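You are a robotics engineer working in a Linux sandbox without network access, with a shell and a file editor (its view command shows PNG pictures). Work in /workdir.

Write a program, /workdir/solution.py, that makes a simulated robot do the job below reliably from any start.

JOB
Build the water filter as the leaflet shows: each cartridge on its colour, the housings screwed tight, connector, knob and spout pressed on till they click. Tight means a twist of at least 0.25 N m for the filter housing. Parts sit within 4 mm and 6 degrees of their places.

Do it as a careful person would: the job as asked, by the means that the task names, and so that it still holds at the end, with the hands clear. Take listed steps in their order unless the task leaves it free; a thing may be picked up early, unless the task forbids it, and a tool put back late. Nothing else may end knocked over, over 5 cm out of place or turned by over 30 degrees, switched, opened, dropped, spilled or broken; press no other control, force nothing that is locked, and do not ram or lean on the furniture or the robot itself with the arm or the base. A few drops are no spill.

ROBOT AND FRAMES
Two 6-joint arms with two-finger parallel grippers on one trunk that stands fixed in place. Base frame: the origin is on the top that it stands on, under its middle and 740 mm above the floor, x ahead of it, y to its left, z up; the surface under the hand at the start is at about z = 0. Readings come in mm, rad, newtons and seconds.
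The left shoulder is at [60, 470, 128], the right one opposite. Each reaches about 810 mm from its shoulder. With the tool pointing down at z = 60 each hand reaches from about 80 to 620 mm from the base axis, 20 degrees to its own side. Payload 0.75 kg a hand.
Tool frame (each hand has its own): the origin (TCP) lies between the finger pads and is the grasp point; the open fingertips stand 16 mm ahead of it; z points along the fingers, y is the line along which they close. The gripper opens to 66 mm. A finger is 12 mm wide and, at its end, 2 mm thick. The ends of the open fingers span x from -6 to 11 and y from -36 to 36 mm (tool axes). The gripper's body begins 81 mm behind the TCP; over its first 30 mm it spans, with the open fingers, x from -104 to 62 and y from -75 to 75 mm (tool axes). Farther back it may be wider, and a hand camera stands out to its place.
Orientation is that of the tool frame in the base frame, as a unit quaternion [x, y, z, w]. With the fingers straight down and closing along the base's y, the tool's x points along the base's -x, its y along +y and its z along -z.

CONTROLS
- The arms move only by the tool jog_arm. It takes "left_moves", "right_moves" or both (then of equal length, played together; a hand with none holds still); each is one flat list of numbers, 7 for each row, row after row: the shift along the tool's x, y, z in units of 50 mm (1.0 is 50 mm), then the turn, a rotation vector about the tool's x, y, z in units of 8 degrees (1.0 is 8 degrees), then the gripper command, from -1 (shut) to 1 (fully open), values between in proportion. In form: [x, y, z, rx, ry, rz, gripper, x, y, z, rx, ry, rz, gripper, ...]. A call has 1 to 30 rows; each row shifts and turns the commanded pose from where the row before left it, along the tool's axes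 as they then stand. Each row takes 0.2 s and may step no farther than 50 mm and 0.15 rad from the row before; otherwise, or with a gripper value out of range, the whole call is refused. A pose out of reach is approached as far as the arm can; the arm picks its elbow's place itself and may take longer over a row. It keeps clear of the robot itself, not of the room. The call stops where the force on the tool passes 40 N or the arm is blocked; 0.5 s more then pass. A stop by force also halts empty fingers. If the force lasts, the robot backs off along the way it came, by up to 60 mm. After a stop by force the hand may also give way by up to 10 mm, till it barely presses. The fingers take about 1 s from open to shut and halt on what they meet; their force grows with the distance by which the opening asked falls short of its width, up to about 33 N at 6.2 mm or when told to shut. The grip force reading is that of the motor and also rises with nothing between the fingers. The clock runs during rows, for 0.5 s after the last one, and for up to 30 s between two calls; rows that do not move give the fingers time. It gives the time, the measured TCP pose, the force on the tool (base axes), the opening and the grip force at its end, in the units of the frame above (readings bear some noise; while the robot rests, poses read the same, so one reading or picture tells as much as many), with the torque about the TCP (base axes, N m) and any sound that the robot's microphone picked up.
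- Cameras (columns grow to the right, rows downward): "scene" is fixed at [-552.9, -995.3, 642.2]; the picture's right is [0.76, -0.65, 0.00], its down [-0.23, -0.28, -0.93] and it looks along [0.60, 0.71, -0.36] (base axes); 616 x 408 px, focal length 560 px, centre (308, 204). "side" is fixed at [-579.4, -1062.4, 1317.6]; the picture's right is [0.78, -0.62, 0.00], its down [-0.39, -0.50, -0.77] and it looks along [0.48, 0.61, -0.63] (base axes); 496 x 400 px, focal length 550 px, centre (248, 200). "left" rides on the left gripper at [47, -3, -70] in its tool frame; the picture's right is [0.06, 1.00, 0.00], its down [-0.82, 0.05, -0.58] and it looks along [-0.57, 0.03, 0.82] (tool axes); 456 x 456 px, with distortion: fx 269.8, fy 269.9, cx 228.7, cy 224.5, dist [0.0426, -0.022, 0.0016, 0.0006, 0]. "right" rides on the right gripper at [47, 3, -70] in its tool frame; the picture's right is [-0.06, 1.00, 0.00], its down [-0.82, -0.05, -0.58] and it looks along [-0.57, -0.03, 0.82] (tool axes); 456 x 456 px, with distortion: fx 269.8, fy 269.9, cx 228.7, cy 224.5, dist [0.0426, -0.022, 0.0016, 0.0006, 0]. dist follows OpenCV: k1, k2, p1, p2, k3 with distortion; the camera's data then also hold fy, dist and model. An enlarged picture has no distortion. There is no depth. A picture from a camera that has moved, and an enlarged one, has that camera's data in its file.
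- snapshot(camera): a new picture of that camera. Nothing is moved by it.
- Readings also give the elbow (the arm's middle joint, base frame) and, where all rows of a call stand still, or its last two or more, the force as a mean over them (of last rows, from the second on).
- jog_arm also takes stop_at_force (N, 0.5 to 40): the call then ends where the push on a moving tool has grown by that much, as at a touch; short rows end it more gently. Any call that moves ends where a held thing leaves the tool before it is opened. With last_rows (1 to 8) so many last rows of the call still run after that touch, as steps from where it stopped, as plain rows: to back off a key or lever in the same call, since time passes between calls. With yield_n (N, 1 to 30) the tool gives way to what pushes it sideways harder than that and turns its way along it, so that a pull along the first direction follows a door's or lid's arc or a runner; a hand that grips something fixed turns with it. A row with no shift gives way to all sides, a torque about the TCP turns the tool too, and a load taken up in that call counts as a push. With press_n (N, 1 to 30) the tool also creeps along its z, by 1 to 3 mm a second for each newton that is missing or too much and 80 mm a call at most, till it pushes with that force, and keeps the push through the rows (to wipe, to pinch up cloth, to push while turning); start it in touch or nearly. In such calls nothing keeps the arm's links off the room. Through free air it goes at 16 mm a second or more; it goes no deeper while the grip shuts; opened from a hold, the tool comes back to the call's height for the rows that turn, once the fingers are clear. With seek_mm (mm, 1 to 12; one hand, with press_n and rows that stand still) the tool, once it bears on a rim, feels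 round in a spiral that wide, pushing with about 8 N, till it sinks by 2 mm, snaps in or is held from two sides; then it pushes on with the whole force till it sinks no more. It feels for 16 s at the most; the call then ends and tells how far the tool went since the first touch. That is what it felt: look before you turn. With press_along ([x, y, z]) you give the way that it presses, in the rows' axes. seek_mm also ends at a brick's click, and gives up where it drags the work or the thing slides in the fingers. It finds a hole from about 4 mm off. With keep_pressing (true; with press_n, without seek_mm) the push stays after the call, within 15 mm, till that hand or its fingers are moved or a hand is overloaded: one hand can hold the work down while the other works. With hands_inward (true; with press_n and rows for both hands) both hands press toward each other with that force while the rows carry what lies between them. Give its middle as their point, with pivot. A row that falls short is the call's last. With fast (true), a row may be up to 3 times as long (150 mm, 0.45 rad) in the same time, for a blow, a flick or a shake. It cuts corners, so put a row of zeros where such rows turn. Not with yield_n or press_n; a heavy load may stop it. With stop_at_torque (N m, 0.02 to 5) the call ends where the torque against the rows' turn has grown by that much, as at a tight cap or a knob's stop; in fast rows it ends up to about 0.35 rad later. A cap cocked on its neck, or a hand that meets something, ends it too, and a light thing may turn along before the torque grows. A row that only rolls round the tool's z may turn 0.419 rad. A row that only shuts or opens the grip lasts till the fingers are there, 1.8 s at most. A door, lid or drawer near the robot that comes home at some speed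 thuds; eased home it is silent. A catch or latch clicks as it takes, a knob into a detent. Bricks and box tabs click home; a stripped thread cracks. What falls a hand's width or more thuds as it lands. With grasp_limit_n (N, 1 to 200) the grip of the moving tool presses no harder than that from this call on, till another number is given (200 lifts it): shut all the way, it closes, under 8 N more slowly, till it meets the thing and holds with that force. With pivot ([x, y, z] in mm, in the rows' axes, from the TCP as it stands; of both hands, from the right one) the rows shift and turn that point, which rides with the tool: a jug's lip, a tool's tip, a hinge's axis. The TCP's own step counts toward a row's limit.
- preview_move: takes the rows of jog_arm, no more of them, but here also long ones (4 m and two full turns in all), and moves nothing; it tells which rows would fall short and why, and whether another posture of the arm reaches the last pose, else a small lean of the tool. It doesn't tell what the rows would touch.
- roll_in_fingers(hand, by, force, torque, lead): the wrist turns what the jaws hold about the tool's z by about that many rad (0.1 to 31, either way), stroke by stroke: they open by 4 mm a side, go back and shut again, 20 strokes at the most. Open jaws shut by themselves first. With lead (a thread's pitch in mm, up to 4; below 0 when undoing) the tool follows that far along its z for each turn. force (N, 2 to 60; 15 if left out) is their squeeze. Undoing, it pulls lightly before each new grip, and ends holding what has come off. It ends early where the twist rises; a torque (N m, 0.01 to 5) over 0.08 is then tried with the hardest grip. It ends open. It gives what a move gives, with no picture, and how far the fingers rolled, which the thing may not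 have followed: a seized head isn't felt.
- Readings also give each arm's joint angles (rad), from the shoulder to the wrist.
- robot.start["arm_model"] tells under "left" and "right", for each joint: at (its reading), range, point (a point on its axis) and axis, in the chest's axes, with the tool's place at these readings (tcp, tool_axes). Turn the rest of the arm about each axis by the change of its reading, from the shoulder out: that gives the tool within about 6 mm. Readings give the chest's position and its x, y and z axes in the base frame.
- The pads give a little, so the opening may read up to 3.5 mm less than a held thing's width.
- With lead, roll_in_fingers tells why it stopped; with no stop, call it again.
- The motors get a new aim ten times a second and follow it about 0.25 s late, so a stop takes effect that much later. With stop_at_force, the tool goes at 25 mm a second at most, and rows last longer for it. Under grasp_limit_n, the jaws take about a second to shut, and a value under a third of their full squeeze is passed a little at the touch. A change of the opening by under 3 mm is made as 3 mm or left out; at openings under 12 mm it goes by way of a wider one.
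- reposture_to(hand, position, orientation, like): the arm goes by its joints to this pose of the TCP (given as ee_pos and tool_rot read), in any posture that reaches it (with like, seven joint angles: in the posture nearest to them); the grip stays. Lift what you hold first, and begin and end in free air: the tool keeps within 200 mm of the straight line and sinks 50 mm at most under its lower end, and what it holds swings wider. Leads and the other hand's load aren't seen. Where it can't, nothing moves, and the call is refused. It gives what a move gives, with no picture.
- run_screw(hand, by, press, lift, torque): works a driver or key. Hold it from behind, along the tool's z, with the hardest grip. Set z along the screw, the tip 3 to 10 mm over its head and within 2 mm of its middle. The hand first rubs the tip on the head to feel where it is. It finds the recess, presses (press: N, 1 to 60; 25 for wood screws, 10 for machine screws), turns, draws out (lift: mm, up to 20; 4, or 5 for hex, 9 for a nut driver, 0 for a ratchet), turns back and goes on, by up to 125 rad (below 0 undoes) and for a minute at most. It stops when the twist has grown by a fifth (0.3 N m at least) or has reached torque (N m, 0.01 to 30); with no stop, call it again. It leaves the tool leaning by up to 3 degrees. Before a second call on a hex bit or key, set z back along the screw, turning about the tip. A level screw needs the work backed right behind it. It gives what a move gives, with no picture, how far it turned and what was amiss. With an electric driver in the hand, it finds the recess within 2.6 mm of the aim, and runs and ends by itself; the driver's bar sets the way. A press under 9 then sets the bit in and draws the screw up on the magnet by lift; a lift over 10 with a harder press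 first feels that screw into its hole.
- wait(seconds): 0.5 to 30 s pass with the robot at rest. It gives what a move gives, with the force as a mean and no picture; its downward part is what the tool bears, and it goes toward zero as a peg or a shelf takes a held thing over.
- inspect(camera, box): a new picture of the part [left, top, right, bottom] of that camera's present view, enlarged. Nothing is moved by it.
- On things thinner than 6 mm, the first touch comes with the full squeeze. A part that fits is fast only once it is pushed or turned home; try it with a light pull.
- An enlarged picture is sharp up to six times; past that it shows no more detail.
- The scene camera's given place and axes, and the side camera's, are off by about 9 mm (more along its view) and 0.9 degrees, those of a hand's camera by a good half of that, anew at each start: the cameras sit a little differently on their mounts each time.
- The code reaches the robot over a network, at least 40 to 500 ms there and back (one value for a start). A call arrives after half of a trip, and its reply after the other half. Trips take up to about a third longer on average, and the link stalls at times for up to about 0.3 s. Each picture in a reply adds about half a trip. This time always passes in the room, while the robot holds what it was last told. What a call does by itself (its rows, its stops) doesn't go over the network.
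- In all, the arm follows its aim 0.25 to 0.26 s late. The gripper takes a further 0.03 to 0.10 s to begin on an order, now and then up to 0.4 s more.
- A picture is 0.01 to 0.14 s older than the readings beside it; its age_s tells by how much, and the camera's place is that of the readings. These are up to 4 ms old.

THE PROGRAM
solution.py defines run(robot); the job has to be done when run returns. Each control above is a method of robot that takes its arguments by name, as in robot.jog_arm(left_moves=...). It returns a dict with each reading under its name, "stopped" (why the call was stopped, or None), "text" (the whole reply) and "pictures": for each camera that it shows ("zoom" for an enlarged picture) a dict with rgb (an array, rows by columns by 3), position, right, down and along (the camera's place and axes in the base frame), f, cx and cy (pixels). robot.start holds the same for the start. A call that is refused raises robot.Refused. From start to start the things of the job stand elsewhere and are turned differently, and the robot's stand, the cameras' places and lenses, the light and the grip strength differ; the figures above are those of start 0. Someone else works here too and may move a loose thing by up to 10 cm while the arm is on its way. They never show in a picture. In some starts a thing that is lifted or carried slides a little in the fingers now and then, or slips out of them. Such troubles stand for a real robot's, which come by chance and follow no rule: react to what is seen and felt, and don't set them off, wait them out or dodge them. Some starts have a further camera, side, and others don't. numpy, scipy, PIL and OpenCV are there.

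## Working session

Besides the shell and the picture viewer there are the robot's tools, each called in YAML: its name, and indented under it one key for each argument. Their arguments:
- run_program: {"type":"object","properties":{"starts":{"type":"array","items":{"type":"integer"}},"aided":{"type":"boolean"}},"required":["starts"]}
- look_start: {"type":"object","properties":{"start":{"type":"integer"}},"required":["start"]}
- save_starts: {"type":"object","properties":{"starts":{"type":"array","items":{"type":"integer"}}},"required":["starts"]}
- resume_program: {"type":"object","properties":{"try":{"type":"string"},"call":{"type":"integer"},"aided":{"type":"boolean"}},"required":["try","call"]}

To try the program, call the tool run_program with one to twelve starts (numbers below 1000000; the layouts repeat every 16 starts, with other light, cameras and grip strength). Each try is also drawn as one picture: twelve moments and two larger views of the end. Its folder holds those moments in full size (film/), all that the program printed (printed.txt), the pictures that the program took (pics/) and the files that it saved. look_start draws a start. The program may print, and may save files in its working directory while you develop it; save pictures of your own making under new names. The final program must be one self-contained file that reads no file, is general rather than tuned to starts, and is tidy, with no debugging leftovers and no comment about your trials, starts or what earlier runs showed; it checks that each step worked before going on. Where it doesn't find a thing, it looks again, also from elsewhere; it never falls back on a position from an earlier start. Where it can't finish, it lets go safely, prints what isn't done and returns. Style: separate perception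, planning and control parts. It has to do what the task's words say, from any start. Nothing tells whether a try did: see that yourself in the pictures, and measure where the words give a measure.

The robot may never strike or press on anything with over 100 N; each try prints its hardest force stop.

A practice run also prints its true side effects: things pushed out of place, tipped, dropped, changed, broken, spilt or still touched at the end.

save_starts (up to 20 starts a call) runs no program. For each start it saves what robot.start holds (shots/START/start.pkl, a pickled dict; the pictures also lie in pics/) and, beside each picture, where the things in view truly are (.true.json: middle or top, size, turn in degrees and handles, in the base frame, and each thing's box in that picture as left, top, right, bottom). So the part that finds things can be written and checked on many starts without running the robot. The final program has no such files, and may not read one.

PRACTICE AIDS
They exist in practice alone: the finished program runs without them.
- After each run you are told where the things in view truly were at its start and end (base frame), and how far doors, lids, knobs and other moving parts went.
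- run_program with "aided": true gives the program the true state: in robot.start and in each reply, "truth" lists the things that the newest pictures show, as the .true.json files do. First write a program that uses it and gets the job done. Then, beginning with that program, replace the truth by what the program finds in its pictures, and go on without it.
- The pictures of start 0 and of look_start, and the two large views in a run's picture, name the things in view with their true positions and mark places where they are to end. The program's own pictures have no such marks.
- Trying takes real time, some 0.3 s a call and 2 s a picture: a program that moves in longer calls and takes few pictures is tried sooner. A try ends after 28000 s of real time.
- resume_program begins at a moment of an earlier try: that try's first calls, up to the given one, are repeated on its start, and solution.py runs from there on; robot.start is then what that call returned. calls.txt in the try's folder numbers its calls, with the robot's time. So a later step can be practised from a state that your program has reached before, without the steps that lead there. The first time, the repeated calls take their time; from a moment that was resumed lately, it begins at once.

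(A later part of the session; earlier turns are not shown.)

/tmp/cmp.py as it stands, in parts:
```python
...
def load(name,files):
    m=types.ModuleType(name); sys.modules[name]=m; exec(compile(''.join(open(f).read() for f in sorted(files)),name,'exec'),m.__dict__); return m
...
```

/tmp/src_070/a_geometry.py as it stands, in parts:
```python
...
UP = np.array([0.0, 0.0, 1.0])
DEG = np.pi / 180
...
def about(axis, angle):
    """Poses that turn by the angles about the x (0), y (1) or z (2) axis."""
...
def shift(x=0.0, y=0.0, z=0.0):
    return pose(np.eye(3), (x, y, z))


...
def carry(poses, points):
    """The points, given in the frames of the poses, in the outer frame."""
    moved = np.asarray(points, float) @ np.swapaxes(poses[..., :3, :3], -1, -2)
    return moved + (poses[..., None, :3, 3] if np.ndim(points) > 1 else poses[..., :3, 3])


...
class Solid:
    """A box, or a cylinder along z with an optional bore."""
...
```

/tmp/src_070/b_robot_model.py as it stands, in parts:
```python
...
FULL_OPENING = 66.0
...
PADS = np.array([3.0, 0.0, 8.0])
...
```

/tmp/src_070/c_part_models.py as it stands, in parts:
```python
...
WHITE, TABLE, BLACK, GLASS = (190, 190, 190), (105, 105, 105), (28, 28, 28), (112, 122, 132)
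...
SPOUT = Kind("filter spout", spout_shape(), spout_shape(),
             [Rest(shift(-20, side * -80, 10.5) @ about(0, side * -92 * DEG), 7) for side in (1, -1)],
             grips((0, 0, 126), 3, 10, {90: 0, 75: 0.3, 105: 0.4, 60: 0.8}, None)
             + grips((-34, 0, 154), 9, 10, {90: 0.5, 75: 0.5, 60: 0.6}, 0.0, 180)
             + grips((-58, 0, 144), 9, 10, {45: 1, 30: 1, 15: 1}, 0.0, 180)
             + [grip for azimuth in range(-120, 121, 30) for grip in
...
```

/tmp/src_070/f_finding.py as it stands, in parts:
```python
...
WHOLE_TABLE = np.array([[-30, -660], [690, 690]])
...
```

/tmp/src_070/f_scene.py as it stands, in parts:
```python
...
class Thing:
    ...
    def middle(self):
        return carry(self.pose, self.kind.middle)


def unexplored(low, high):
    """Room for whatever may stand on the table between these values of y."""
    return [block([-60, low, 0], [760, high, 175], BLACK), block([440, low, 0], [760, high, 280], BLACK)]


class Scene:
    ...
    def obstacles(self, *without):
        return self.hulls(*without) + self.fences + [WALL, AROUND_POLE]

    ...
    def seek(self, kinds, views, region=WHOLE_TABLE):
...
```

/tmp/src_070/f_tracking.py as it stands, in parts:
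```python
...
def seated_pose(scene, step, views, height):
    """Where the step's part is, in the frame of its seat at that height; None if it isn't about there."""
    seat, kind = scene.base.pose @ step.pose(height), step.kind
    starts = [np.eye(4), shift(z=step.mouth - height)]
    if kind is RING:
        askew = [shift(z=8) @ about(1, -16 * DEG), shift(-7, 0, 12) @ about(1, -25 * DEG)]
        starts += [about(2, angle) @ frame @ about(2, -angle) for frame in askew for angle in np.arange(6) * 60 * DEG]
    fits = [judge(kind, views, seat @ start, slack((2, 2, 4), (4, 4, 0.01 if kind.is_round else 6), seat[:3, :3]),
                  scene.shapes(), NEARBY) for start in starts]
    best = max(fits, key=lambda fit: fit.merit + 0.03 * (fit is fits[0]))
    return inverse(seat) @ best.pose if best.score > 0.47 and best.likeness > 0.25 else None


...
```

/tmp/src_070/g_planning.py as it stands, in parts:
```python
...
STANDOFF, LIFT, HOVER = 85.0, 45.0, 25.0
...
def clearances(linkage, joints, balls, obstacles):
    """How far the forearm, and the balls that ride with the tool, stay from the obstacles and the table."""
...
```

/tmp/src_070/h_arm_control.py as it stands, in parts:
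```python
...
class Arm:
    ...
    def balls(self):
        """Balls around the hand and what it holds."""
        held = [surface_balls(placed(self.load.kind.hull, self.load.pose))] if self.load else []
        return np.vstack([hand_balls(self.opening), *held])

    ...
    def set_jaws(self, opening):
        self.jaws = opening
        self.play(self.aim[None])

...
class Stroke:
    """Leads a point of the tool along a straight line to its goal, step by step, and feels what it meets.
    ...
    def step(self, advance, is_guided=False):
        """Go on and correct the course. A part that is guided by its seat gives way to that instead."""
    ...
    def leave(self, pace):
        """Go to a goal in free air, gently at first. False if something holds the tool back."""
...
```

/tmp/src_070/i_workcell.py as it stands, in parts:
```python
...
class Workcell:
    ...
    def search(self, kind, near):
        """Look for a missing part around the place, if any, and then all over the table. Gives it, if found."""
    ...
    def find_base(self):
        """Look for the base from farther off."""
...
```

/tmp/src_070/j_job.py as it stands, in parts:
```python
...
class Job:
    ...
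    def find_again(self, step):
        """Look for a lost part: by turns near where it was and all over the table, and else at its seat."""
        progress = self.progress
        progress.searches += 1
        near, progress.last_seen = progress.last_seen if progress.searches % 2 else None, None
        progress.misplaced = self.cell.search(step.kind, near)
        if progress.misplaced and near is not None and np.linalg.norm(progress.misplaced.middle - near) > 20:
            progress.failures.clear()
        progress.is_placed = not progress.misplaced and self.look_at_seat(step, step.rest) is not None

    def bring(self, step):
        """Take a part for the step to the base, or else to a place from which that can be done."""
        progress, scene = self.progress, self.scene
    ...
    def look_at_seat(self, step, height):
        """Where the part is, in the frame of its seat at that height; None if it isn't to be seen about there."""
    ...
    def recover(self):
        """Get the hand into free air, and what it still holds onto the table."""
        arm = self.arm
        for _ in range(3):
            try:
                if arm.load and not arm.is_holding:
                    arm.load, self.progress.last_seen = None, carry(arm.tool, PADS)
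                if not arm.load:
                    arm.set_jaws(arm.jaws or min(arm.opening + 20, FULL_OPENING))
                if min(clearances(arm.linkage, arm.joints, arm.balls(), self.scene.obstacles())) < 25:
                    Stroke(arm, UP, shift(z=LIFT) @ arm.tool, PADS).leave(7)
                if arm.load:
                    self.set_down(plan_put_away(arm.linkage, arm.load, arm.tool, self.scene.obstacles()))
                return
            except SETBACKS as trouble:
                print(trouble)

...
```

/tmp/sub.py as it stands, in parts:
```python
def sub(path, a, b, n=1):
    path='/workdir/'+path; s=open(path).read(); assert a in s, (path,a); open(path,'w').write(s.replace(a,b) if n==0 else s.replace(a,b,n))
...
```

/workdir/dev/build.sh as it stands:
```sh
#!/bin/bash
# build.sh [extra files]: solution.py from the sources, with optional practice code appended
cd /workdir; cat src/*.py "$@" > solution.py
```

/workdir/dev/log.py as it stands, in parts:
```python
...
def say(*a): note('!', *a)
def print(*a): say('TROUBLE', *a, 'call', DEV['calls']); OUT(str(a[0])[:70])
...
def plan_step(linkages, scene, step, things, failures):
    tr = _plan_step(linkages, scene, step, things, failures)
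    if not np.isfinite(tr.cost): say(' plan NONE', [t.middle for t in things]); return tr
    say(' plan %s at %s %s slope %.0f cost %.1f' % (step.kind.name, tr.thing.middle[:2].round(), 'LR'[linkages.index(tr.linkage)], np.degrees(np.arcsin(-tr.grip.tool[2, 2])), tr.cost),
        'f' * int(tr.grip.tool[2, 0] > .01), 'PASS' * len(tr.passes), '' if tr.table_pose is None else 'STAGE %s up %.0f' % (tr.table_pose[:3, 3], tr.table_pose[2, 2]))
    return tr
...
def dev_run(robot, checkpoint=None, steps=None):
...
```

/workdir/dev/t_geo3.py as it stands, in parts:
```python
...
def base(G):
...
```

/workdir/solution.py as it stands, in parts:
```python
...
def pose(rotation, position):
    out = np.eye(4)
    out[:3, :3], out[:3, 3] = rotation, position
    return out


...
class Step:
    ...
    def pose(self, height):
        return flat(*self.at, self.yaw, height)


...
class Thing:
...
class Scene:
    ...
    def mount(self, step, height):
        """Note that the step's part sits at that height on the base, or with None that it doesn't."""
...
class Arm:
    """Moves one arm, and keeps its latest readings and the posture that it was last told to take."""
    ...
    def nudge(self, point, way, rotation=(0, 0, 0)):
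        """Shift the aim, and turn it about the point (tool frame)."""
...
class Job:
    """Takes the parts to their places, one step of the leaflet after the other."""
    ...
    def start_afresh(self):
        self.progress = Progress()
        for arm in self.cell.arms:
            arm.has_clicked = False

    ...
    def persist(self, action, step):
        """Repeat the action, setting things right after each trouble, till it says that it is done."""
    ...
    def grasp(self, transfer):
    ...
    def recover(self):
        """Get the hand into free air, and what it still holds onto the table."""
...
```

```bash
cd /workdir; python3 - <<'E'
exec(open('/tmp/sub.py').read())
sub('src/j_job.py','''                if arm.load and not arm.is_holding:
                    arm.load, self.progress.last_seen = None, carry(arm.tool, PADS)
                if not arm.load:
                    arm.set_jaws(arm.jaws or min(arm.opening + 20, FULL_OPENING))
                if min(clearances(arm.linkage, arm.joints, arm.balls(), self.scene.obstacles())) < 25:
''','''                has_slipped = arm.load and not arm.is_holding
                if has_slipped:
                    arm.load, self.progress.last_seen = None, carry(arm.tool, PADS)
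                if not arm.load:
                    arm.set_jaws(arm.jaws or min(arm.opening + 20, FULL_OPENING))
                # What has slipped may still stand between the fingers.
                if has_slipped:
                    Stroke(arm, UP, shift(z=STANDOFF) @ arm.tool, PADS).leave(7)
                if min(clearances(arm.linkage, arm.joints, arm.balls(), self.scene.obstacles())) < 25:
''')
sub('src/j_job.py','''            progress.failures.clear()
        progress.is_placed = not progress.misplaced and self.look_at_seat(step, step.rest) is not None
''','''            progress.failures.clear()
        if not progress.misplaced:
            self.cell.find_base()
            progress.is_placed = self.look_at_seat(step, step.rest) is not None
''')
sub('src/f_tracking.py','''for frame in askew for angle in np.arange(6) * 60 * DEG]
''','''for frame in askew for angle in np.arange(6) * 60 * DEG]
    if kind is SPOUT:
        starts += [about(2, angle) for angle in np.arange(1, 30) * 12 * DEG]
''')
E
sed -n 135,166p src/c_part_models.py; cat dev/log.py | head -120; grep -n -A14 "^def judge" src/*.py
```

```text
               + grips((0, 0, 90), 3, 56, {90: 0, 75: 0.3}))
SCREWING_GRIP = Grip(shift(z=91) @ about(1, np.pi), 56, 0)
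THREAD_PITCH, THREAD_LENGTH = 3.0, 6 * np.pi

KNOB = Kind("flow knob", [tube(14.3, 0, 18.7, BLACK)], [tube(14.3, 0, 21, BLACK)], [standing(12), lying(14.3, 21)],
            grips((0, 0, 12), 8, 28, {90: 0, 75: 0.4, 60: 1, 45: 2}, 1.0))

CONNECTOR_SHAPE = [tube(4.1, 0, 0.8, IVORY), tube(5, 0.8, 14, IVORY), tube(9.4, 14, 30, GREEN),
                   tube(7.5, 30, 32, GREEN), tube(4.6, 32, 37, IVORY), *cone((5.8, 4.6), 37, 43, IVORY),
                   *cone((5.8, 4.1), 43, 49.5, IVORY), tube(4.0, 49.5, 50, IVORY)]
CONNECTOR_HULL = [tube(5, 0, 14, WHITE), tube(9.4, 14, 32, GREEN), tube(5, 32, 50, WHITE)]
CONNECTOR = Kind("hose connector", CONNECTOR_SHAPE, CONNECTOR_HULL, [lying(9.4, 50), standing(30)],
                 grips((0, 0, 26.5), 11, 19, {90: 0, 75: 0.1, 60: 0.6, 50: 0.2, 40: 0, 30: 0.2, 20: 0.8, 0: 0})
                 + [Grip(shift(z=25) @ about(1, np.pi / 2) @ about(2, side * np.pi / 2) @ shift(-4, 0, -11), 50, 1.5)
                    for side in (1, -1)])

SPOUT = Kind("filter spout", spout_shape(), spout_shape(),
             [Rest(shift(-20, side * -80, 10.5) @ about(0, side * -92 * DEG), 7) for side in (1, -1)],
             grips((0, 0, 126), 3, 10, {90: 0, 75: 0.3, 105: 0.4, 60: 0.8}, None)
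             + grips((-34, 0, 154), 9, 10, {90: 0.5, 75: 0.5, 60: 0.6}, 0.0, 180)
             + grips((-58, 0, 144), 9, 10, {45: 1, 30: 1, 15: 1}, 0.0, 180)
             + [grip for azimuth in range(-120, 121, 30) for grip in
                grips((0, 0, 64), 9, 10, {45: 1.8, 30: 1.5}, 0.5, azimuth)]
             + [grip for azimuth in (90, -90) for grip in
                grips((0, 0, 32), 11, 18, {40: 1.5, 30: 1.5, 15: 1.5, 0: 1.5}, 0.5, azimuth)], is_round=False)
NOZZLE_SHAPE = SPOUT.shape[-5:]
# The fingers on both sides of the spout's nozzle.
NOZZLE_GRIPS = [grip for x, azimuth in ((63, 0), (-63, 180))
                for grip in grips((x, 0, 138), 9, 10, {90: 0, 65: 0, 40: 0}, None, azimuth)]
SPOUT_LANDMARKS = np.array([[0, 0, 0], [0, 0, 30], [0, 0, 80], [34, 0, 154], [66, 0, 130]], float)

BOARD_SHAPE = [block([-35, -125, 0], [35, 125, 5], WOOD)] + [block([x - 2, -125, 5], [x + 2, 125, 14], WOOD)


# ---------------- practice only: logging, checkpoints
import pickle, time, base64, traceback
np.set_printoptions(precision=1, suppress=True, linewidth=250)
T0 = time.time()
def wrap(angle): return (angle + np.pi) % (2 * np.pi) - np.pi
DEV = dict(calls=0, truth={}, trace=open('trace.txt', 'w'), views=[], last=None, pics=0, t=0)
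import builtins
OUT = builtins.print
def note(*a): OUT(*a, file=DEV['trace'], flush=True)
def say(*a): note('!', *a)
def print(*a): say('TROUBLE', *a, 'call', DEV['calls']); OUT(str(a[0])[:70])
class Counting:
    def __init__(s, r): s.r = r; s.start = r.start; s.Refused = r.Refused
    def __getattr__(s, name):
        f = getattr(s.r, name)
        def call(**kw):
            DEV['calls'] += 1
            try: rep = f(**kw)
            except s.r.Refused as e: say('REFUSED', name, str(e)[:200]); raise
            DEV['t'] = rep.get('t', DEV['t']); DEV['last'] = rep
            if rep.get('pictures'): DEV['truth'] = rep.get('truth') or []; DEV['pics'] += 1
            if rep.get('stopped'): say('  STOPPED', name, rep['stopped'], 'call', DEV['calls'])
            if rep.get('heard'): say('  HEARD', rep['heard'], 'call', DEV['calls'])
            if name == 'roll_in_fingers': say('  rolled', rep.get('fingers rolled'), rep.get('strokes'))
            return rep
        return call
def truth_near(name, p):
    t = [x for x in DEV['truth'] if x['name'] == name]
    return min(t, key=lambda x: np.linalg.norm(np.array(x['centre']) - p)) if t else None
def tstr(name, p):
    t = truth_near(name, p)
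    return '' if not t else 'TRUE %s y%.0f t%s z%s' % (np.array(t['centre']), t['yaw'], t['tilt'], t['foot_top_z'])
_as_view = Arm.as_view
def as_view(self, p):
    v = _as_view(self, p); v.number = len(DEV['views']); note('   view #%d vs reading %s' % (v.number, np.round(inverse(self.tool)[:3, :3] @ difference(v.tool, self.tool)[:3], 2).tolist()))
    DEV['views'].append(dict(side=self.side, pic={k: (cv2.imencode('.png', np.ascontiguousarray(p[k]))[1] if k == 'rgb' else p[k]) for k in p}, joints=v.joints, opening=v.opening, call=DEV['calls'], truth=DEV['truth']))
    return v
Arm.as_view = as_view
def scene_state(S):
    return dict(things=[(t.kind.name, t.pose.copy()) for t in S.things], mounted=[(STEPS.index(k), t.pose[2, 3]) for k, t in S.mounted.items()],
                fences=[(s.frame, s.half) for s in S.fences])
def load_state(l): return l and (l.kind.name, l.grip.tool, l.grip.width, l.pose.copy())
def fitstr(): return ' '.join('%.2f/%.2f/%d' % (f.score, f.likeness, f.count) for f in DEV['fits'][:7])
def wrap_tracker(name):
    fn = globals()[name]
    def w(scene, *a):
        DEV['fits'] = []
        view = a[1] if name == 'track' else a[0]
        obj = a[0] if name == 'track' else a[1] if name == 'track_load' else scene.base
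        before = obj.pose.copy()
        DEV['views'][view.number].setdefault('uses', []).append((name, scene_state(scene), scene.things.index(obj) if name == 'track' else load_state(a[1]), a[2] if len(a) > 2 else None))
        r = fn(scene, *a)
        d = difference(obj.pose, before)
        p = view.tool @ obj.pose if name == 'track_load' else obj.pose
        mid = carry(p, obj.kind.middle if 'base' not in name else [0, 0, 29])
        (note if r else say)('   %s #%d %s %s d%s r%s at %s %s' % (name, view.number, r, fitstr(), d[:3], d[3:] / DEG, mid, tstr(obj.kind.name, mid)))
        return r
    globals()[name] = w
for _n in ('track', 'track_base', 'track_load', 'refind_base'): wrap_tracker(_n)
_witness_load = witness_load
def witness_load(scene, views, tool, load, seat):
    DEV['fits'] = []; before = tool @ load.pose
    DEV['views'][views[0].number]['witness'] = ([v.number for v in views], scene_state(scene), tool, load_state(load), seat)
    r = _witness_load(scene, views, tool, load, seat); p = tool @ load.pose; d = difference(p, before); mid = carry(p, load.kind.middle)
    say('  witness %s %s base %s best %.2f/%d d%s r%s yaw %.1f base yaw %.1f tilt %.1f %s' % ([v.number for v in views], r, ' '.join('%.2f/%d' % (f.score, f.count) for f in DEV['fits'][:len(views)]),
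        max(f.score for f in DEV['fits'][-5:]), DEV['fits'][-5].count, d[:3], d[3:] / DEG, wrap(heading(p) + np.pi / 2) / DEG, heading(scene.base.pose) / DEG, angle_between(p[:3, 2], UP) / DEG, tstr(load.kind.name, mid)))
    return r
_seated_pose = seated_pose
def seated_pose(scene, step, views, height):
    if not views: return _seated_pose(scene, step, views, height)
    DEV['views'][views[0].number].setdefault('uses', []).append(('seated', scene_state(scene), STEPS.index(step), height)); DEV['fits'] = []
    o = _seated_pose(scene, step, views, height); p = carry(scene.base.pose @ step.pose(height), step.kind.middle)
    m = [f.merit for f in DEV['fits']]
    say('  seated #%d %s %.2f vs %.2f' % (views[0].number, is_seated(o), m[0], max(m[1:])), *(() if o is None else (o[:3, 3], turn_vector(o[:3, :3]) / DEG)), tstr(step.kind.name, p))
    return o
_fit_shape = fit_shape
def fit_shape(*a, **k):
    f = _fit_shape(*a, **k); DEV.setdefault('fits', []).append(f); return f
_roll = Arm.roll
def roll(self, to, pace, **k):
    try: _roll(self, to, pace, **k)
    finally: note('      %d roll to %.2f pace %.2f q6 %.2f twist %.2f f%s at %s w%.1f' % (DEV['calls'], to, pace, self.joints[5], -np.array(DEV['last'][self.side + '_wrist_torque']) @ self.tool[:3, 2], self.force, self.tool[:3, 3], self.opening))
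Arm.roll = roll
_step = Stroke.step
def step_(self, advance, is_guided=False):
    try: _step(self, advance, is_guided)
    finally:
        a = self.arm; f = a.force; lat = self.force + self.along * self.push
        lag = (carry(a.linkage.true_tool(a.aim), self.point) - carry(a.tool, self.point)) @ self.along
        note('      %d adv%.1f left%.1f off%.1f tw%.1f push%.0f(%.0f) lag%.1f lat%.0f w%.1f' % (DEV['calls'], advance, self.left, np.linalg.norm(self.aside), np.linalg.norm(difference(self.goal, a.tool)[3:]) / DEG, self.push, -f @ self.along, lag, np.linalg.norm(lat), a.opening))
Stroke.step = step_
def wrap_method(cls, name):
    fn = getattr(cls, name)
    def w(self, *a, **k):
        note('  >', name, DEV['calls'])
        r = fn(self, *a, **k)
        if name == 'pick': say('  picked w%.1f grip %.1f' % (self.arm.opening, DEV['last'][self.arm.side + '_gripper_force']))
        if name == 'enter': say('  enter', r, 'left %.1f push %.0f' % (a[1].left, a[1].push), 'call', DEV['calls'])
        return r
    setattr(cls, name, w)
for _n in ('approach', 'pass_on', 'pick', 'hover', 'let_go', 'press_ring', 'set_down', 'insert', 'enter', 'tighten', 'straighten', 'recover'): wrap_method(Job, _n)
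_plan_step = plan_step
def plan_step(linkages, scene, step, things, failures):
    tr = _plan_step(linkages, scene, step, things, failures)
    if not np.isfinite(tr.cost): say(' plan NONE', [t.middle for t in things]); return tr
    say(' plan %s at %s %s slope %.0f cost %.1f' % (step.kind.name, tr.thing.middle[:2].round(), 'LR'[linkages.index(tr.linkage)], np.degrees(np.arcsin(-tr.grip.tool[2, 2])), tr.cost),
        'f' * int(tr.grip.tool[2, 0] > .01), 'PASS' * len(tr.passes), '' if tr.table_pose is None else 'STAGE %s up %.0f' % (tr.table_pose[:3, 3], tr.table_pose[2, 2]))
    return tr
KINDS = {k.name: k for k in [BASE, RING, BOARD, HOLDER, HOUSING, CONNECTOR, KNOB, SPOUT, LEAFLET, *CARTRIDGES.values()]}
def save(job, index):
    c = job.cell
    st = dict(index=index, calls=DEV['calls'], scene=scene_state(c.scene), arm=c.arms.index(job.arm), parked=[a in c.parked for a in c.arms],
              arms=[dict(errors=a.linkage.errors, mount=a.linkage.mount, aim=a.aim, known=a.aim_is_known, jaws=a.jaws) for a in c.arms])
    pickle.dump(st, open('ck%02d.pkl' % index, 'wb'))
def restore(job, st):
    c = job.cell; S = c.scene
    for a, d, p in zip(c.arms, st['arms'], st['parked']):
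        a.linkage.errors, a.linkage.mount, a.linkage.calibrated = d['errors'], d['mount'], True
src/f_finding.py:161:def judge(kind, views, guess, prior, others, reaches=(7, 4, 2, 1.5)):
src/f_finding.py-162-    """Fit the thing from the guess, and rate the fit by its edges and its colours."""
src/f_finding.py-163-    result = fit_shape(views, kind.shape, guess, prior, others, reaches)
src/f_finding.py-164-    if result.count:
src/f_finding.py-165-        result.likeness = np.mean([likeness(kind, view, result.pose, others) for view in views])
src/f_finding.py-166-    return result
src/f_finding.py-167-
src/f_finding.py-168-
src/f_finding.py-169-def candidates(kind, views, others, hiding, region):
src/f_finding.py-170-    """Fits of the kind, in all its ways to rest, within the region."""
src/f_finding.py-171-    fits = []
src/f_finding.py-172-    for rest in kind.rests:
src/f_finding.py-173-        for guess in guesses(kind, rest, views, region, hiding, 7 if kind.size > 70 else 9):
src/f_finding.py-174-            best_views = views_of(kind, guess, views, others)
src/f_finding.py-175-            if best_views:
```

```bash
cd /workdir; sed -n 120,175p dev/log.py; cat > dev/multi3.py <<'E'
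"""multi3.py RUN:CALL:SWING ... : takes the seated spout, swings it by so many degrees, loses it, and goes on"""
import sys,base64,subprocess
cases=[]
for a in sys.argv[1:]:
    run,call,swing=a.split(':'); t=[float(l.split()[1]) for l in open(f'/workdir/runs/{run}/calls.txt') if l.split()[0]==call][0]
    cases.append((t,base64.b64encode(open(f'/workdir/runs/{run}/ck12.pkl','rb').read()).decode(),float(swing)))
open('/tmp/tail.py','w').write('''
CASES=%r
SWING=[0]
_holding=Arm.is_holding
def do(self, step):
    self.cell.parked=set(); scene=self.scene
    for a in self.cell.arms: a.aim, a.aim_is_known, a.jaws = a.joints, False, a.opening
    self.start_afresh(); scene.mount(step, None)
    thing=Thing(SPOUT, scene.base.pose @ step.pose(step.home)); scene.things.append(thing)
    self.grasp(plan_step(self.cell.linkages, scene, step, [thing], []))
    arm=self.arm
    if SWING[0]:
        arm.load, load = None, arm.load
        arm.set_jaws(20)
        n=int(abs(SWING[0])/10)
        for _ in range(n): arm.nudge(carry(load.pose,[0,0,0]), np.zeros(3), UP*SWING[0]/n*DEG)
        arm.load=load
    Arm.is_holding=property(lambda s: False)
    self.recover()
    Arm.is_holding=_holding
    for a in self.cell.arms: a.has_clicked=False
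    self.persist(self.fit, step); self.persist(self.straighten, step)
Job.do=do
def run(robot):
    t,ck,SWING[0]=min(CASES,key=lambda c:abs(c[0]-robot.start['t']))
    dev_run(robot, ck, [11])
''' % (cases,))
subprocess.run('cd /workdir; dev/build.sh dev/log.py /tmp/tail.py; python3 -m py_compile solution.py; rm -rf __pycache__',shell=True); print([c[0] for c in cases])
E
python3 dev/multi3.py 064_start117:1137:-60 064_start126:1160:0 064_start130:904:50
```

```text
        a.linkage.errors, a.linkage.mount, a.linkage.calibrated = d['errors'], d['mount'], True
        a.aim, a.aim_is_known, a.jaws = d['aim'], d['known'], d['jaws']; a.mounts = [d['mount']] * 30
        if p: c.parked.add(a)
    for n, p in st['scene']['things']:
        if n == BASE.name: S.base.pose = p; S.things.append(S.base)
        else: S.things.append(Thing(KINDS[n], p))
    for k, (n, p) in enumerate(st['scene']['mounted']): S.mount(STEPS[k], p[2, 3]) if isinstance(n, str) else S.mount(STEPS[n], p)
    S.fences = [Solid(f, h, BLACK) for f, h in st['scene']['fences']]
    job.arm = c.arms[st['arm']]; DEV['calls'] += st['calls']
def dev_run(robot, checkpoint=None, steps=None):
    robot = Counting(robot); job = None
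    try:
        if checkpoint: robot.start = robot.wait(seconds=0.5)
        job = Job(robot); first = 0
        if checkpoint:
            st = pickle.loads(base64.b64decode(checkpoint)); restore(job, st); first = st['index']
        else:
            job.cell.survey(); S = job.scene
            say('surveyed %.0fs' % (time.time() - T0), 'missing', [k.name for k in KINDS.values() if k is not BASE and S.missing(k) > 0], 'base', S.base.pose[:2, 3], round(heading(S.base.pose) / DEG))
        for i in (steps if steps is not None else range(first, len(STEPS))):
            save(job, i); say('STEP %d call %d t %.0f real %.0f' % (i, DEV['calls'], DEV['t'], time.time() - T0))
            job.do(STEPS[i])
        save(job, i + 1); say('END call %d t %.0f real %.0f' % (DEV['calls'], DEV['t'], time.time() - T0))
        OUT('DONE', 'calls', DEV['calls'], 'real %.0f' % (time.time() - T0))
    except Trouble as e:
        say('GIVEN UP', e); OUT('GIVEN UP', e, 'call', DEV['calls'])
    except Exception:
        say('call', DEV['calls'], traceback.format_exc()); OUT(traceback.format_exc()[-300:])
    try: job.finish()
    except Exception: say('call', DEV['calls'], traceback.format_exc()); OUT(traceback.format_exc()[-300:])
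    try:
        robot.snapshot(camera='scene'); T = DEV['truth']; b = [x for x in T if x['name'] == BASE.name][0]
        B = inverse(flat(*b['centre'][:2], b['yaw'] * DEG))
        say('FINAL base', b['centre'], b['yaw'], '; '.join('%s %s y%.0f t%s' % (x['name'].split()[-1], carry(B, x['centre']).round(), wrap((x['yaw'] - b['yaw']) * DEG) / DEG, x['tilt']) for x in T if x['name'] in KINDS and x['name'].split()[-1] in ('spout', 'knob', 'connector', 'housing')))
    except Exception: say(traceback.format_exc())
    if job: pickle.dump(dict(views=DEV['views'], arms={a.side: (a.linkage.errors, a.linkage.mount) for a in job.cell.arms}), open('views.pkl', 'wb'))
[1699.5, 1401.7, 1453.9]
```

resume_program:
  try: "064_start117"
  call: 1137

```text
start 117: the program ran to its end; ended at 2541 s after 343 calls; force stops 0; side effects: none; picture: runs/071_start117/film.png
truly, at the start (base frame, mm): filter base middle [238.0, 85.0, 29.0], turned 48.0 degrees; sealing ring middle [262.0, 341.0, 17.0], turned -98.0 degrees; sediment cartridge middle [210.0, 469.0, 48.0], turned 15.0 degrees; sealing ring middle [351.0, 328.0, 17.0], turned -98.0 degrees; carbon cartridge middle [460.0, 81.0, 48.0], turned 82.0 degrees; sealing ring middle [440.0, 315.0, 17.0], turned -98.0 degrees; mineral cartridge middle [148.0, 316.0, 48.0], turned 38.0 degrees; filter housing middle [247.0, -386.0, 28.0], turned -150.0 degrees; filter housing middle [384.0, -185.0, 28.0], turned 20.0 degrees; filter housing middle [189.0, -168.0, 28.0], turned -96.0 degrees; hose connector middle [460.0, -311.0, 10.0], turned -59.0 degrees; flow knob middle [468.0, -381.0, 11.0], turned -42.0 degrees; filter spout middle [322.0, -324.0, 85.0], turned -30.0 degrees; spout holder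 middle [295.0, -292.0, 13.0], turned -89.0 degrees; filter leaflet middle [611.0, 47.0, 133.0], turned -91.0 degrees; ribbed board middle [351.0, 328.0, 7.0], turned -98.0 degrees
truly, at the end (base frame, mm): filter base middle [238.0, 85.0, 29.0], turned 48.0 degrees; sealing ring middle [226.0, 71.0, 37.0], turned 116.0 degrees; sediment cartridge middle [168.0, 8.0, 82.0], turned -72.0 degrees; sealing ring middle [283.0, 134.0, 37.0], turned 115.0 degrees; carbon cartridge middle [226.0, 71.0, 82.0], turned 25.0 degrees; sealing ring middle [169.0, 8.0, 37.0], turned -19.0 degrees; mineral cartridge middle [282.0, 133.0, 82.0], turned 85.0 degrees; filter housing middle [168.0, 7.0, 90.0], turned -30.0 degrees; filter housing middle [282.0, 133.0, 90.0], turned -78.0 degrees; filter housing middle [225.0, 70.0, 90.0], turned -47.0 degrees; hose connector middle [126.0, -39.0, 61.0], turned -53.0 degrees; flow knob middle [347.0, 169.0, 51.0], turned -68.0 degrees; filter spout middle [332.0, 184.0, 116.0], turned 1.0 degrees; blue cross handle middle [265.0, -605.0, 14.0], turned -30.0 degrees; valve shroud middle [370.0, -595.0, 14.0], turned -90.0 degrees; red cross handle middle [265.0, -505.0, 14.0], turned -70.0 degrees
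filter spout: no hand can take it from there to its place
filter spout: no hand can take it from there to its place
filter spout: no hand can take it from there to its place
filter spout: no hand can take it from there to its place
filter spout: no hand can take it from there to its place
filter spout: no hand can take it from there to its place
filter spout: no hand can take it from there to its place
filter spout: no hand can take it from there to its place
filter spout: no hand can take it from there to its place
filter spout: no hand can take it from there to its place
GIVEN UP the filter spout didn't get into its place call 1505
```

```bash
cd /workdir; grep -a '^!' runs/071_start117/trace.txt | cut -c1-220 | head -50; sed -n 1,125p src/f_scene.py
```

```text
! STEP 11 call 1167 t 1701 real 3
!  plan filter spout at [345. 205.] L slope 90 cost 0.4   
!   HEARD pop call 1194
!  plan NONE [array([265.1, 671.7,   6.6])]
! TROUBLE filter spout: no hand can take it from there to its place call 1233
!  plan NONE [array([264.5, 671.7,   6.6])]
! TROUBLE filter spout: no hand can take it from there to its place call 1260
!  plan NONE [array([269.6, 671.8,   6.6])]
! TROUBLE filter spout: no hand can take it from there to its place call 1294
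!  plan NONE [array([ 36.6, 672.2,   6.3])]
! TROUBLE filter spout: no hand can take it from there to its place call 1321
!  plan NONE [array([269.9, 671.5,   7.2])]
! TROUBLE filter spout: no hand can take it from there to its place call 1355
!  plan NONE [array([269.1, 672. ,   5.8])]
! TROUBLE filter spout: no hand can take it from there to its place call 1382
!  plan NONE [array([268.5, 671.4,   6.7])]
! TROUBLE filter spout: no hand can take it from there to its place call 1416
!  plan NONE [array([ 41.2, 672.4,   6.2])]
! TROUBLE filter spout: no hand can take it from there to its place call 1443
!  plan NONE [array([278.1, 672.1,   6.4])]
! TROUBLE filter spout: no hand can take it from there to its place call 1477
!  plan NONE [array([269.7, 671.6,   6.5])]
! TROUBLE filter spout: no hand can take it from there to its place call 1504
! GIVEN UP the filter spout didn't get into its place
! Traceback (most recent call last):


# ======================================================================
# Perception: what stands where
# ======================================================================

# Kinds that look alike are sought together. The plainest come first, and hide from the later ones.
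SEARCH_ORDER = [[RING], [BOARD], [HOLDER], list(CARTRIDGES.values()), [HOUSING], [CONNECTOR], [KNOB]]
LEAST_MERIT = {RING: 0.18, BOARD: 0.2, HOLDER: 0.2, HOUSING: 0.16, CONNECTOR: 0.18, KNOB: 0.38, SPOUT: 0.2,
               BASE: 0.3, **{kind: 0.4 for kind in CARTRIDGES.values()}}
WALL = block([715, -1200, 0], [900, 1200, 1200], WHITE)
AROUND_POLE = tube(54, 0, 150, BLACK)


@dataclass(eq=False)
class Thing:
    kind: Kind
    pose: np.ndarray

    @property
    def shape(self):
        return placed(self.kind.shape, self.pose)

    @property
    def hull(self):
        return placed(self.kind.hull, self.pose)

    @property
    def middle(self):
        return carry(self.pose, self.kind.middle)


def unexplored(low, high):
    """Room for whatever may stand on the table between these values of y."""
    return [block([-60, low, 0], [760, high, 175], BLACK), block([440, low, 0], [760, high, 280], BLACK)]


class Scene:
    """The things on the table. Mounted parts count as part of the base."""

    def __init__(self):
        self.base = Thing(BASE, None)
        self.things = []
        self.mounted = {}
        self.fences = unexplored(-1000, 1000)

    def of_kind(self, kind):
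        return [thing for thing in self.things if thing.kind is kind]

    def missing(self, kind):
        count = len(self.of_kind(kind)) + sum(step.kind is kind for step in self.mounted)
        return (3 if kind in (RING, HOUSING) else 1) - count

    def shapes(self, *without):
        return FURNITURE + [s for thing in self.things if thing not in without for s in thing.shape]

    def hulls(self, *without):
        return FURNITURE + [s for thing in self.things if thing not in without for s in thing.hull]

    def obstacles(self, *without):
        return self.hulls(*without) + self.fences + [WALL, AROUND_POLE]

    def mount(self, step, height):
        """Note that the step's part sits at that height on the base, or with None that it doesn't."""
        self.mounted.pop(step, None)
        if height is not None:
            self.mounted[step] = Thing(step.kind, step.pose(height))
        parts = self.mounted.values()
        self.base.kind = replace(BASE, shape=BASE.shape + [s for part in parts for s in part.shape],
                                 hull=BASE.hull + [s for part in parts for s in part.hull])

    def accept(self, found):
        """Add those of the (kind, fit) pairs that are clear enough, still missing and not inside another thing."""
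        old, new = self.hulls(), []
        for kind, fit in sorted(found, key=lambda pair: -pair[1].merit):
            points = carry(fit.pose, surface_points(kind.hull))
            has_room = distance_to(old, points).min() > -4 and distance_to(new, points).min() > 5
            has_room &= all(np.linalg.norm(other.middle - points.mean(0)) > 18 for other in self.of_kind(kind))
            if fit.merit > LEAST_MERIT[kind] and self.missing(kind) > 0 and has_room:
                self.things.append(Thing(kind, fit.pose))
                new += self.things[-1].hull
        return bool(new)

    def seek(self, kinds, views, region=WHOLE_TABLE):
        if SPOUT in kinds and self.missing(SPOUT) > 0:
            self.seek_spout_in_holder(views)
        while any(self.missing(kind) > 0 for kind in kinds):
            carriers = self.of_kind(BOARD) if RING in kinds else self.of_kind(RING) if BOARD in kinds else []
            found = [(kind, fit) for kind in kinds if self.missing(kind) > 0 for fit in
                     candidates(kind, views, self.shapes(), self.hulls(*carriers), region)]
            if not self.accept(found):
                break

    def seek_spout_in_holder(self, views):
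        for holder in self.of_kind(HOLDER):
            places = [holder.pose @ about(2, side) @ SPOUT_IN_HOLDER for side in (0, np.pi)]
            fits = []
            for place, yaw in itertools.product(places, np.arange(0, 360, 15) * DEG):
                guess = place @ about(2, yaw) @ about(1, 2 * DEG)
                best_views = views_of(SPOUT, guess, views, self.shapes(), 4)
                fits.append(fit_shape(best_views, SPOUT.shape, guess, slack(2, (2, 2, 10)), self.shapes(), (5, 3, 1.5)))
            best = max(fits, key=lambda fit: fit.score)
            if best.score > 0.4:
                self.things.append(Thing(SPOUT, best.pose))

    def seek_leaflet(self, views):
        far_side = np.array([[380, -450], [650, 450]])
        fits = [judge(LEAFLET, views_of(LEAFLET, guess, views, [], 6), guess, slack((25, 25, 1), (0.5, 0.5, 4)),
                      self.shapes(), (20, 14, 10, 7, 4, 2))
                for guess in guesses(LEAFLET_FOOT, LEAFLET_FOOT.rests[0], views, far_side, self.hulls(), 4)]
        best = max(fits, key=lambda fit: fit.merit, default=Fit(None))
        if best.score > 0.5:
            self.things.append(Thing(LEAFLET, best.pose))

    def explore(self, views):
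        """Find what is still missing, but for the spout, which takes a closer look."""
        if not self.of_kind(LEAFLET):
            self.seek_leaflet(views)
        for kinds in SEARCH_ORDER:
            self.seek(kinds, views)

    def fence_off(self):
        """Keep the arms off the table to both sides of the job's things."""
        ys = [thing.middle[1] for thing in self.things]
        right, left = min(min(ys), -250), max(max(ys), 400)
```

View /workdir/runs/071_start117/film.png

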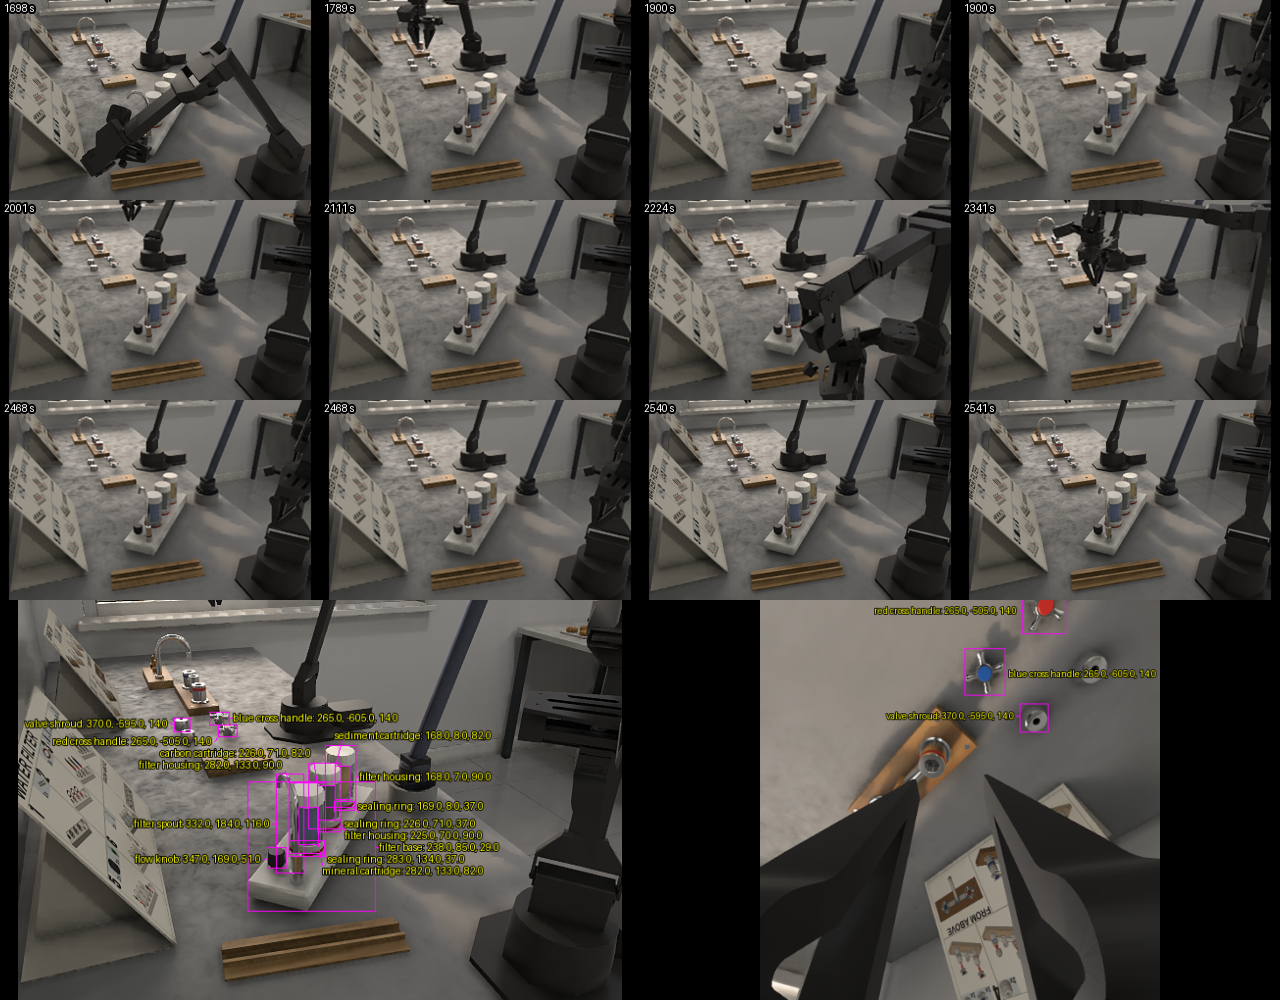

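```bash
cd /workdir; sed -n 122,140p src/f_scene.py; grep -n "WHOLE_TABLE" src/*.py; sed -n 1,160p src/f_finding.py; grep -a -A12 Traceback runs/071_start117/trace.txt | tail -8
```

```text
    def fence_off(self):
        """Keep the arms off the table to both sides of the job's things."""
        ys = [thing.middle[1] for thing in self.things]
        right, left = min(min(ys), -250), max(max(ys), 400)
        self.fences = [block([170, -1000, 0], [760, right - 100, 32], BLACK),
                       block([-60, left + 100, 0], [760, 1000, 32], BLACK),
                       *placed(unexplored(-1000, right - 230), shift(230)), *unexplored(left + 230, 1000)]
        if not self.of_kind(LEAFLET):
            self.fences.append(block([500, -250, 0], [760, 400, 270], PAPER))
src/f_finding.py:8:WHOLE_TABLE = np.array([[-30, -660], [690, 690]])
src/f_finding.py:185:        region = WHOLE_TABLE if expected is None else expected[:2, 3] + [[-70], [70]]
src/f_scene.py:84:    def seek(self, kinds, views, region=WHOLE_TABLE):


# ======================================================================
# Perception: finding things
# ======================================================================

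CELL = 3.0
WHOLE_TABLE = np.array([[-30, -660], [690, 690]])


def colour_features(rgb):
    """Brightness and two colour differences, such that light and colour cast only add to them."""
    r, g, b = np.moveaxis(np.log(np.asarray(rgb, np.float32) + 25), -1, 0)
    return np.stack([(r + g + b) / 3, 0.9 * (r - g), 0.7 * (b - (r + g) / 2)], -1)


def covered(view, solids):
    """Mask of the pixels that the solids take up."""
    mask = np.zeros(view.rgb.shape[:2], np.uint8)
    for s in solids:
        if s.is_round:
            corners = np.vstack([circle(s.radius + 1, z) for z in (-s.half[2], s.half[2])])
        else:
            corners = lattice(*(np.linspace(-h, h, 5) for h in s.half + 1))
        points = carry(view.from_world @ s.frame, corners)
        points = points[points[:, 2] > 10]
        if len(points):
            cv2.fillConvexPoly(mask, cv2.convexHull(view.pixels(points).round().astype(np.int32)), 1)
    return mask


def appearance(view, kind):
    """The picture in which to seek the kind. Chrome has no colour, so for it fine contrast counts as brightness."""
    if kind is not SPOUT:
        return view.image
    detail = np.abs(view.image - cv2.GaussianBlur(view.image, (0, 0), 2.0)).mean(2)
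    return cv2.merge([100 + 8 * cv2.GaussianBlur(np.minimum(detail, 12), (0, 0), 1.2)] * 3)


def overhead(kind, views, level, region, known):
    """The plane at that height as the views show it, the bare table being zero."""
    xs, ys = (np.arange(low, high, CELL) for low, high in region.T)
    cells = np.stack([*np.meshgrid(xs, ys, indexing="ij"), np.full((len(xs), len(ys)), level)], -1)
    total, weight = np.zeros(cells.shape, np.float32), np.zeros(cells.shape[:2], np.float32)
    for view in views:
        pixels = view.project(cells)
        seen = view.shows(pixels)
        if seen.sum() > 50:
            seen &= view.sample(pixels, covered(view, known)) == 0
        if seen.sum() <= 50:
            continue
        features = colour_features(view.sample(pixels, appearance(view, kind)))
        share = seen * (300 / np.linalg.norm(cells - view.pose[:3, 3], axis=-1)) ** 4
        total += share[..., None] * (features - np.median(features[seen], 0))
        weight += share
    return cells, total / np.maximum(weight, 1e-6)[..., None]


def solid_features(solids, which):
    return colour_features(np.array([s.colour for s in solids] + [TABLE])[which])


def template(kind, frame):
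    """The thing seen from above, with a mask of it and a margin around it."""
    steps = np.arange(-int(kind.size / 2 / CELL) - 6, int(kind.size / 2 / CELL) + 7) * CELL
    rays = unit(lattice(steps, steps, -4000))
    lowered = shift(z=-4000) @ frame
    _, which = cast(placed(kind.shape, lowered), rays)
    inside = (cast(placed(kind.hull, lowered), rays)[1] >= 0).reshape(len(steps), -1)
    mask = cv2.distanceTransform((~inside).astype(np.uint8), cv2.DIST_L2, 3) < np.clip(kind.size / 4, 9, 18) / CELL
    features = solid_features(kind.shape, which).reshape(*mask.shape, 3)
    return cv2.GaussianBlur(features, (0, 0), 0.8), mask.astype(np.float32)


def resemblance(picture, features, mask, yaw):
    """Correlation of the picture with the turned template, at each cell; faint contrast counts less."""
    middle = (len(mask) - 1) / 2
    turning = cv2.getRotationMatrix2D((middle, middle), yaw / DEG, 1)
    mask = cv2.warpAffine(mask, turning, mask.shape)
    features = cv2.warpAffine(features, turning, mask.shape, borderMode=cv2.BORDER_REPLICATE)
    features -= np.einsum("ijc,ij->c", features, mask) / mask.sum()
    energy = np.einsum("ijc,ijc,ij", features, features, mask)

    def summed(image, kernel):
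        return cv2.filter2D(image, -1, kernel, borderType=cv2.BORDER_CONSTANT)

    agreement = sum(summed(picture[..., c], features[..., c] * mask) for c in range(3))
    variance = summed((picture ** 2).sum(-1), mask) - (summed(picture, mask) ** 2).sum(-1) / mask.sum()
    return agreement / np.sqrt(energy * (np.maximum(variance, 0) + 0.25 * energy))


def guesses(kind, rest, views, region, known, count):
    """The poses in which the thing best matches the view from above."""
    margin = kind.size / 2 + 18
    cells, picture = overhead(kind, views, rest.level, region + [[-margin], [margin]], known)
    features, mask = template(kind, rest.pose)
    yaws = np.arange(0, 360, 15 if kind.size < 130 else 7.5) * DEG if rest.has_heading else [0.0]
    scores = np.array([resemblance(picture, features, mask, yaw) for yaw in yaws])
    best = scores.max(0) * ((cells[..., :2] >= region[0]) & (cells[..., :2] <= region[1])).all(-1)
    found = []
    while len(found) < count and best.max() > 0.25:
        i, j = np.unravel_index(best.argmax(), best.shape)
        found.append(flat(*cells[i, j, :2], yaws[scores[:, i, j].argmax()]))
        best[np.linalg.norm(cells - cells[i, j], axis=-1) < min(kind.size / 2, 45)] = 0
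    turns = np.arange(0, 360, 180 if kind.size > 70 else 45) * DEG if rest.has_heading else [0.0]
    return [place @ about(2, angle) @ rest.pose for place in found for angle in turns]


def likeness(kind, view, frame, others):
    """Correlation between the colours that the view shows on and around the thing, and those expected."""
    solids, others = placed(kind.shape, view.from_world @ frame), placed(others, view.from_world)
    corners = np.vstack([carry(s.frame, lattice(*np.outer(s.half, [-1, 1]))) for s in solids])
    spots = np.clip(corners[:, :2] / np.maximum(corners[:, 2:], 10), -1, 1)
    low, high = spots.min(0), spots.max(0)
    rays = unit(lattice(*np.linspace(low - (high - low) / 6, high + (high - low) / 6, 36).T, 1))
    scene = solids + in_front_of(others, rays)
    _, which = cast(scene, rays)
    own = (which >= 0) & (which < len(solids))
    pixels = view.pixels(100 * rays)
    near = cv2.dilate(own.reshape(36, 36).astype(np.uint8), np.ones((9, 9))).ravel() > 0
    use = near & view.shows(pixels)
    if (use & own).sum() < 12:
        return 0.0
    expected = solid_features(scene, which[use])
    seen = colour_features(view.sample(pixels[use][None], appearance(view, kind))[0])
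    expected, seen = expected - expected.mean(0), seen - seen.mean(0)
    energy = (expected ** 2).sum() + 1e-6
    return (expected * seen).sum() / np.sqrt(energy * ((seen ** 2).sum() + 0.1 * energy))


def views_of(kind, frame, views, others, count=3):
    """The views that show the thing best: whole, large and not hidden."""
    points = carry(frame, surface_points(kind.hull))
    merits = []
    for view in views:
        local = carry(view.from_world, points)
        shown = view.shows(view.pixels(local)) & (local[:, 2] > 20)
        if others and shown.any():
            shown &= cast(placed(others, view.from_world), unit(local))[0] > np.linalg.norm(local, axis=1) - 15
        merits.append((shown.mean() > 0.25) * shown.mean() ** 2 * view.focal[0] / np.linalg.norm(local.mean(0)))
    return [views[k] for k in np.argsort(merits)[::-1][:count] if merits[k] > 0]


def surface_points(solids):
    """Points spread through the solids, a little under their surface."""
    def section(s):
        if s.is_round:
            return np.vstack([circle((s.radius + s.bore) / 2, 0, 3) * bool(s.bore), circle(0.88 * s.radius, 0, 8)])
        return lattice(*np.outer(s.half[:2], [-0.85, 0, 0.85]), 0)

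    return np.vstack([carry(s.frame, section(s) + z * s.half[2] * UP) for s in solids for z in (-0.9, 0, 0.9)])


def resting_slack(kind, frame, shift_mm):
    """How far a thing that rests on something may be from the pose."""
    upright_and_round = kind.is_round and abs(frame[2, 2]) > 0.9
    return slack((shift_mm, shift_mm, 1.5), (0.4, 0.4, 0.01 if upright_and_round else shift_mm * 1.5),
                 pivot=frame[:3, :3] @ kind.middle)


! Traceback (most recent call last):
  File "solution.py", line 2841, in dev_run
    robot.snapshot(camera='scene'); T = DEV['truth']; b = [x for x in T if x['name'] == BASE.name][0]
                                                          ~~~~~~~~~~~~~~~~~~~~~~~~~~~~~~~~~~~~~~~~^^^
IndexError: list index out of range
```

```bash
cd /workdir; python3 - <<'E'
exec(open('/tmp/sub.py').read())
sub('src/j_job.py','''        progress.misplaced = self.cell.search(step.kind, near)
        if progress.misplaced and near is not None and np.linalg.norm(progress.misplaced.middle - near) > 20:
            progress.failures.clear()
        if not progress.misplaced:
            self.cell.find_base()
            progress.is_placed = self.look_at_seat(step, step.rest) is not None
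''','''        seat = carry(self.scene.base.pose, (*step.at, 0))
        # A part that slips while it is pressed on mostly stays standing in its seat.
        if step.clicks and near is not None and np.hypot(*(near - seat)[:2]) < 60 and self.find_at_seat(step):
            return
        progress.misplaced = self.cell.search(step.kind, near)
        if not progress.misplaced:
            self.find_at_seat(step)
        elif near is not None and np.linalg.norm(progress.misplaced.middle - near) > 20:
            progress.failures.clear()

    def find_at_seat(self, step):
        self.cell.find_base()
        self.progress.is_placed = self.look_at_seat(step, step.rest) is not None
        return self.progress.is_placed
''')
sub('src/f_scene.py','''        self.fences = unexplored(-1000, 1000)
''','''        self.fences, self.area = unexplored(-1000, 1000), WHOLE_TABLE
''')
sub('src/f_scene.py','''    def seek(self, kinds, views, region=WHOLE_TABLE):
''','''    def seek(self, kinds, views, region=WHOLE_TABLE):
        region = np.clip(region, *self.area)
''')
sub('src/f_scene.py','''        """Keep the arms off the table to both sides of the job's things."""
        ys = [thing.middle[1] for thing in self.things]
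        right, left = min(min(ys), -250), max(max(ys), 400)
''','''        """Keep the arms, and any later search, off the table to both sides of the job's things."""
        ys = [thing.middle[1] for thing in self.things]
        right, left = min(min(ys), -250), max(max(ys), 400)
        self.area = np.clip(WHOLE_TABLE, [-np.inf, right - 130], [np.inf, left + 130])
''')
sub('dev/log.py','''    S.fences = [Solid(f, h, BLACK) for f, h in st['scene']['fences']]
''','''    S.fences = [Solid(f, h, BLACK) for f, h in st['scene']['fences']]
    S.area = np.clip(WHOLE_TABLE, [-np.inf, S.fences[0].frame[1, 3] + S.fences[0].half[1] - 30], [np.inf, S.fences[1].frame[1, 3] - S.fences[1].half[1] + 30]); say('area', S.area.ravel())
''')
E
sed -n 169,200p src/f_finding.py; python3 dev/multi3.py 064_start117:1137:-60 064_start126:1160:0 064_start130:904:50
```

```text
def candidates(kind, views, others, hiding, region):
    """Fits of the kind, in all its ways to rest, within the region."""
    fits = []
    for rest in kind.rests:
        for guess in guesses(kind, rest, views, region, hiding, 7 if kind.size > 70 else 9):
            best_views = views_of(kind, guess, views, others)
            if best_views:
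                fits.append(judge(kind, best_views, guess, resting_slack(kind, guess, 6), others))
    return fits


def spot_base(view, expected=None):
    """The best fit of the base in one view of an arm that may be well off its readings."""
    wide = (14, 10, 7, 4, 2, 1.5)
    fits = [Fit(expected)] if expected is None else [judge(BASE, [view], expected, slack(12, 3), FURNITURE, wide)]
    if fits[0].score < 0.68:
        region = WHOLE_TABLE if expected is None else expected[:2, 3] + [[-70], [70]]
        fits += [judge(BASE, [view], guess, slack(20, (5, 5, 8)), FURNITURE, wide)
                 for guess in guesses(BASE, BASE.rests[0], [view], region, FURNITURE, 2)
                 if expected is None or guess[:3, 0] @ expected[:3, 0] > 0.9]
    return max(fits, key=lambda fit: fit.merit * min(fit.count / 140, 1))
[1699.5, 1401.7, 1453.9]
```

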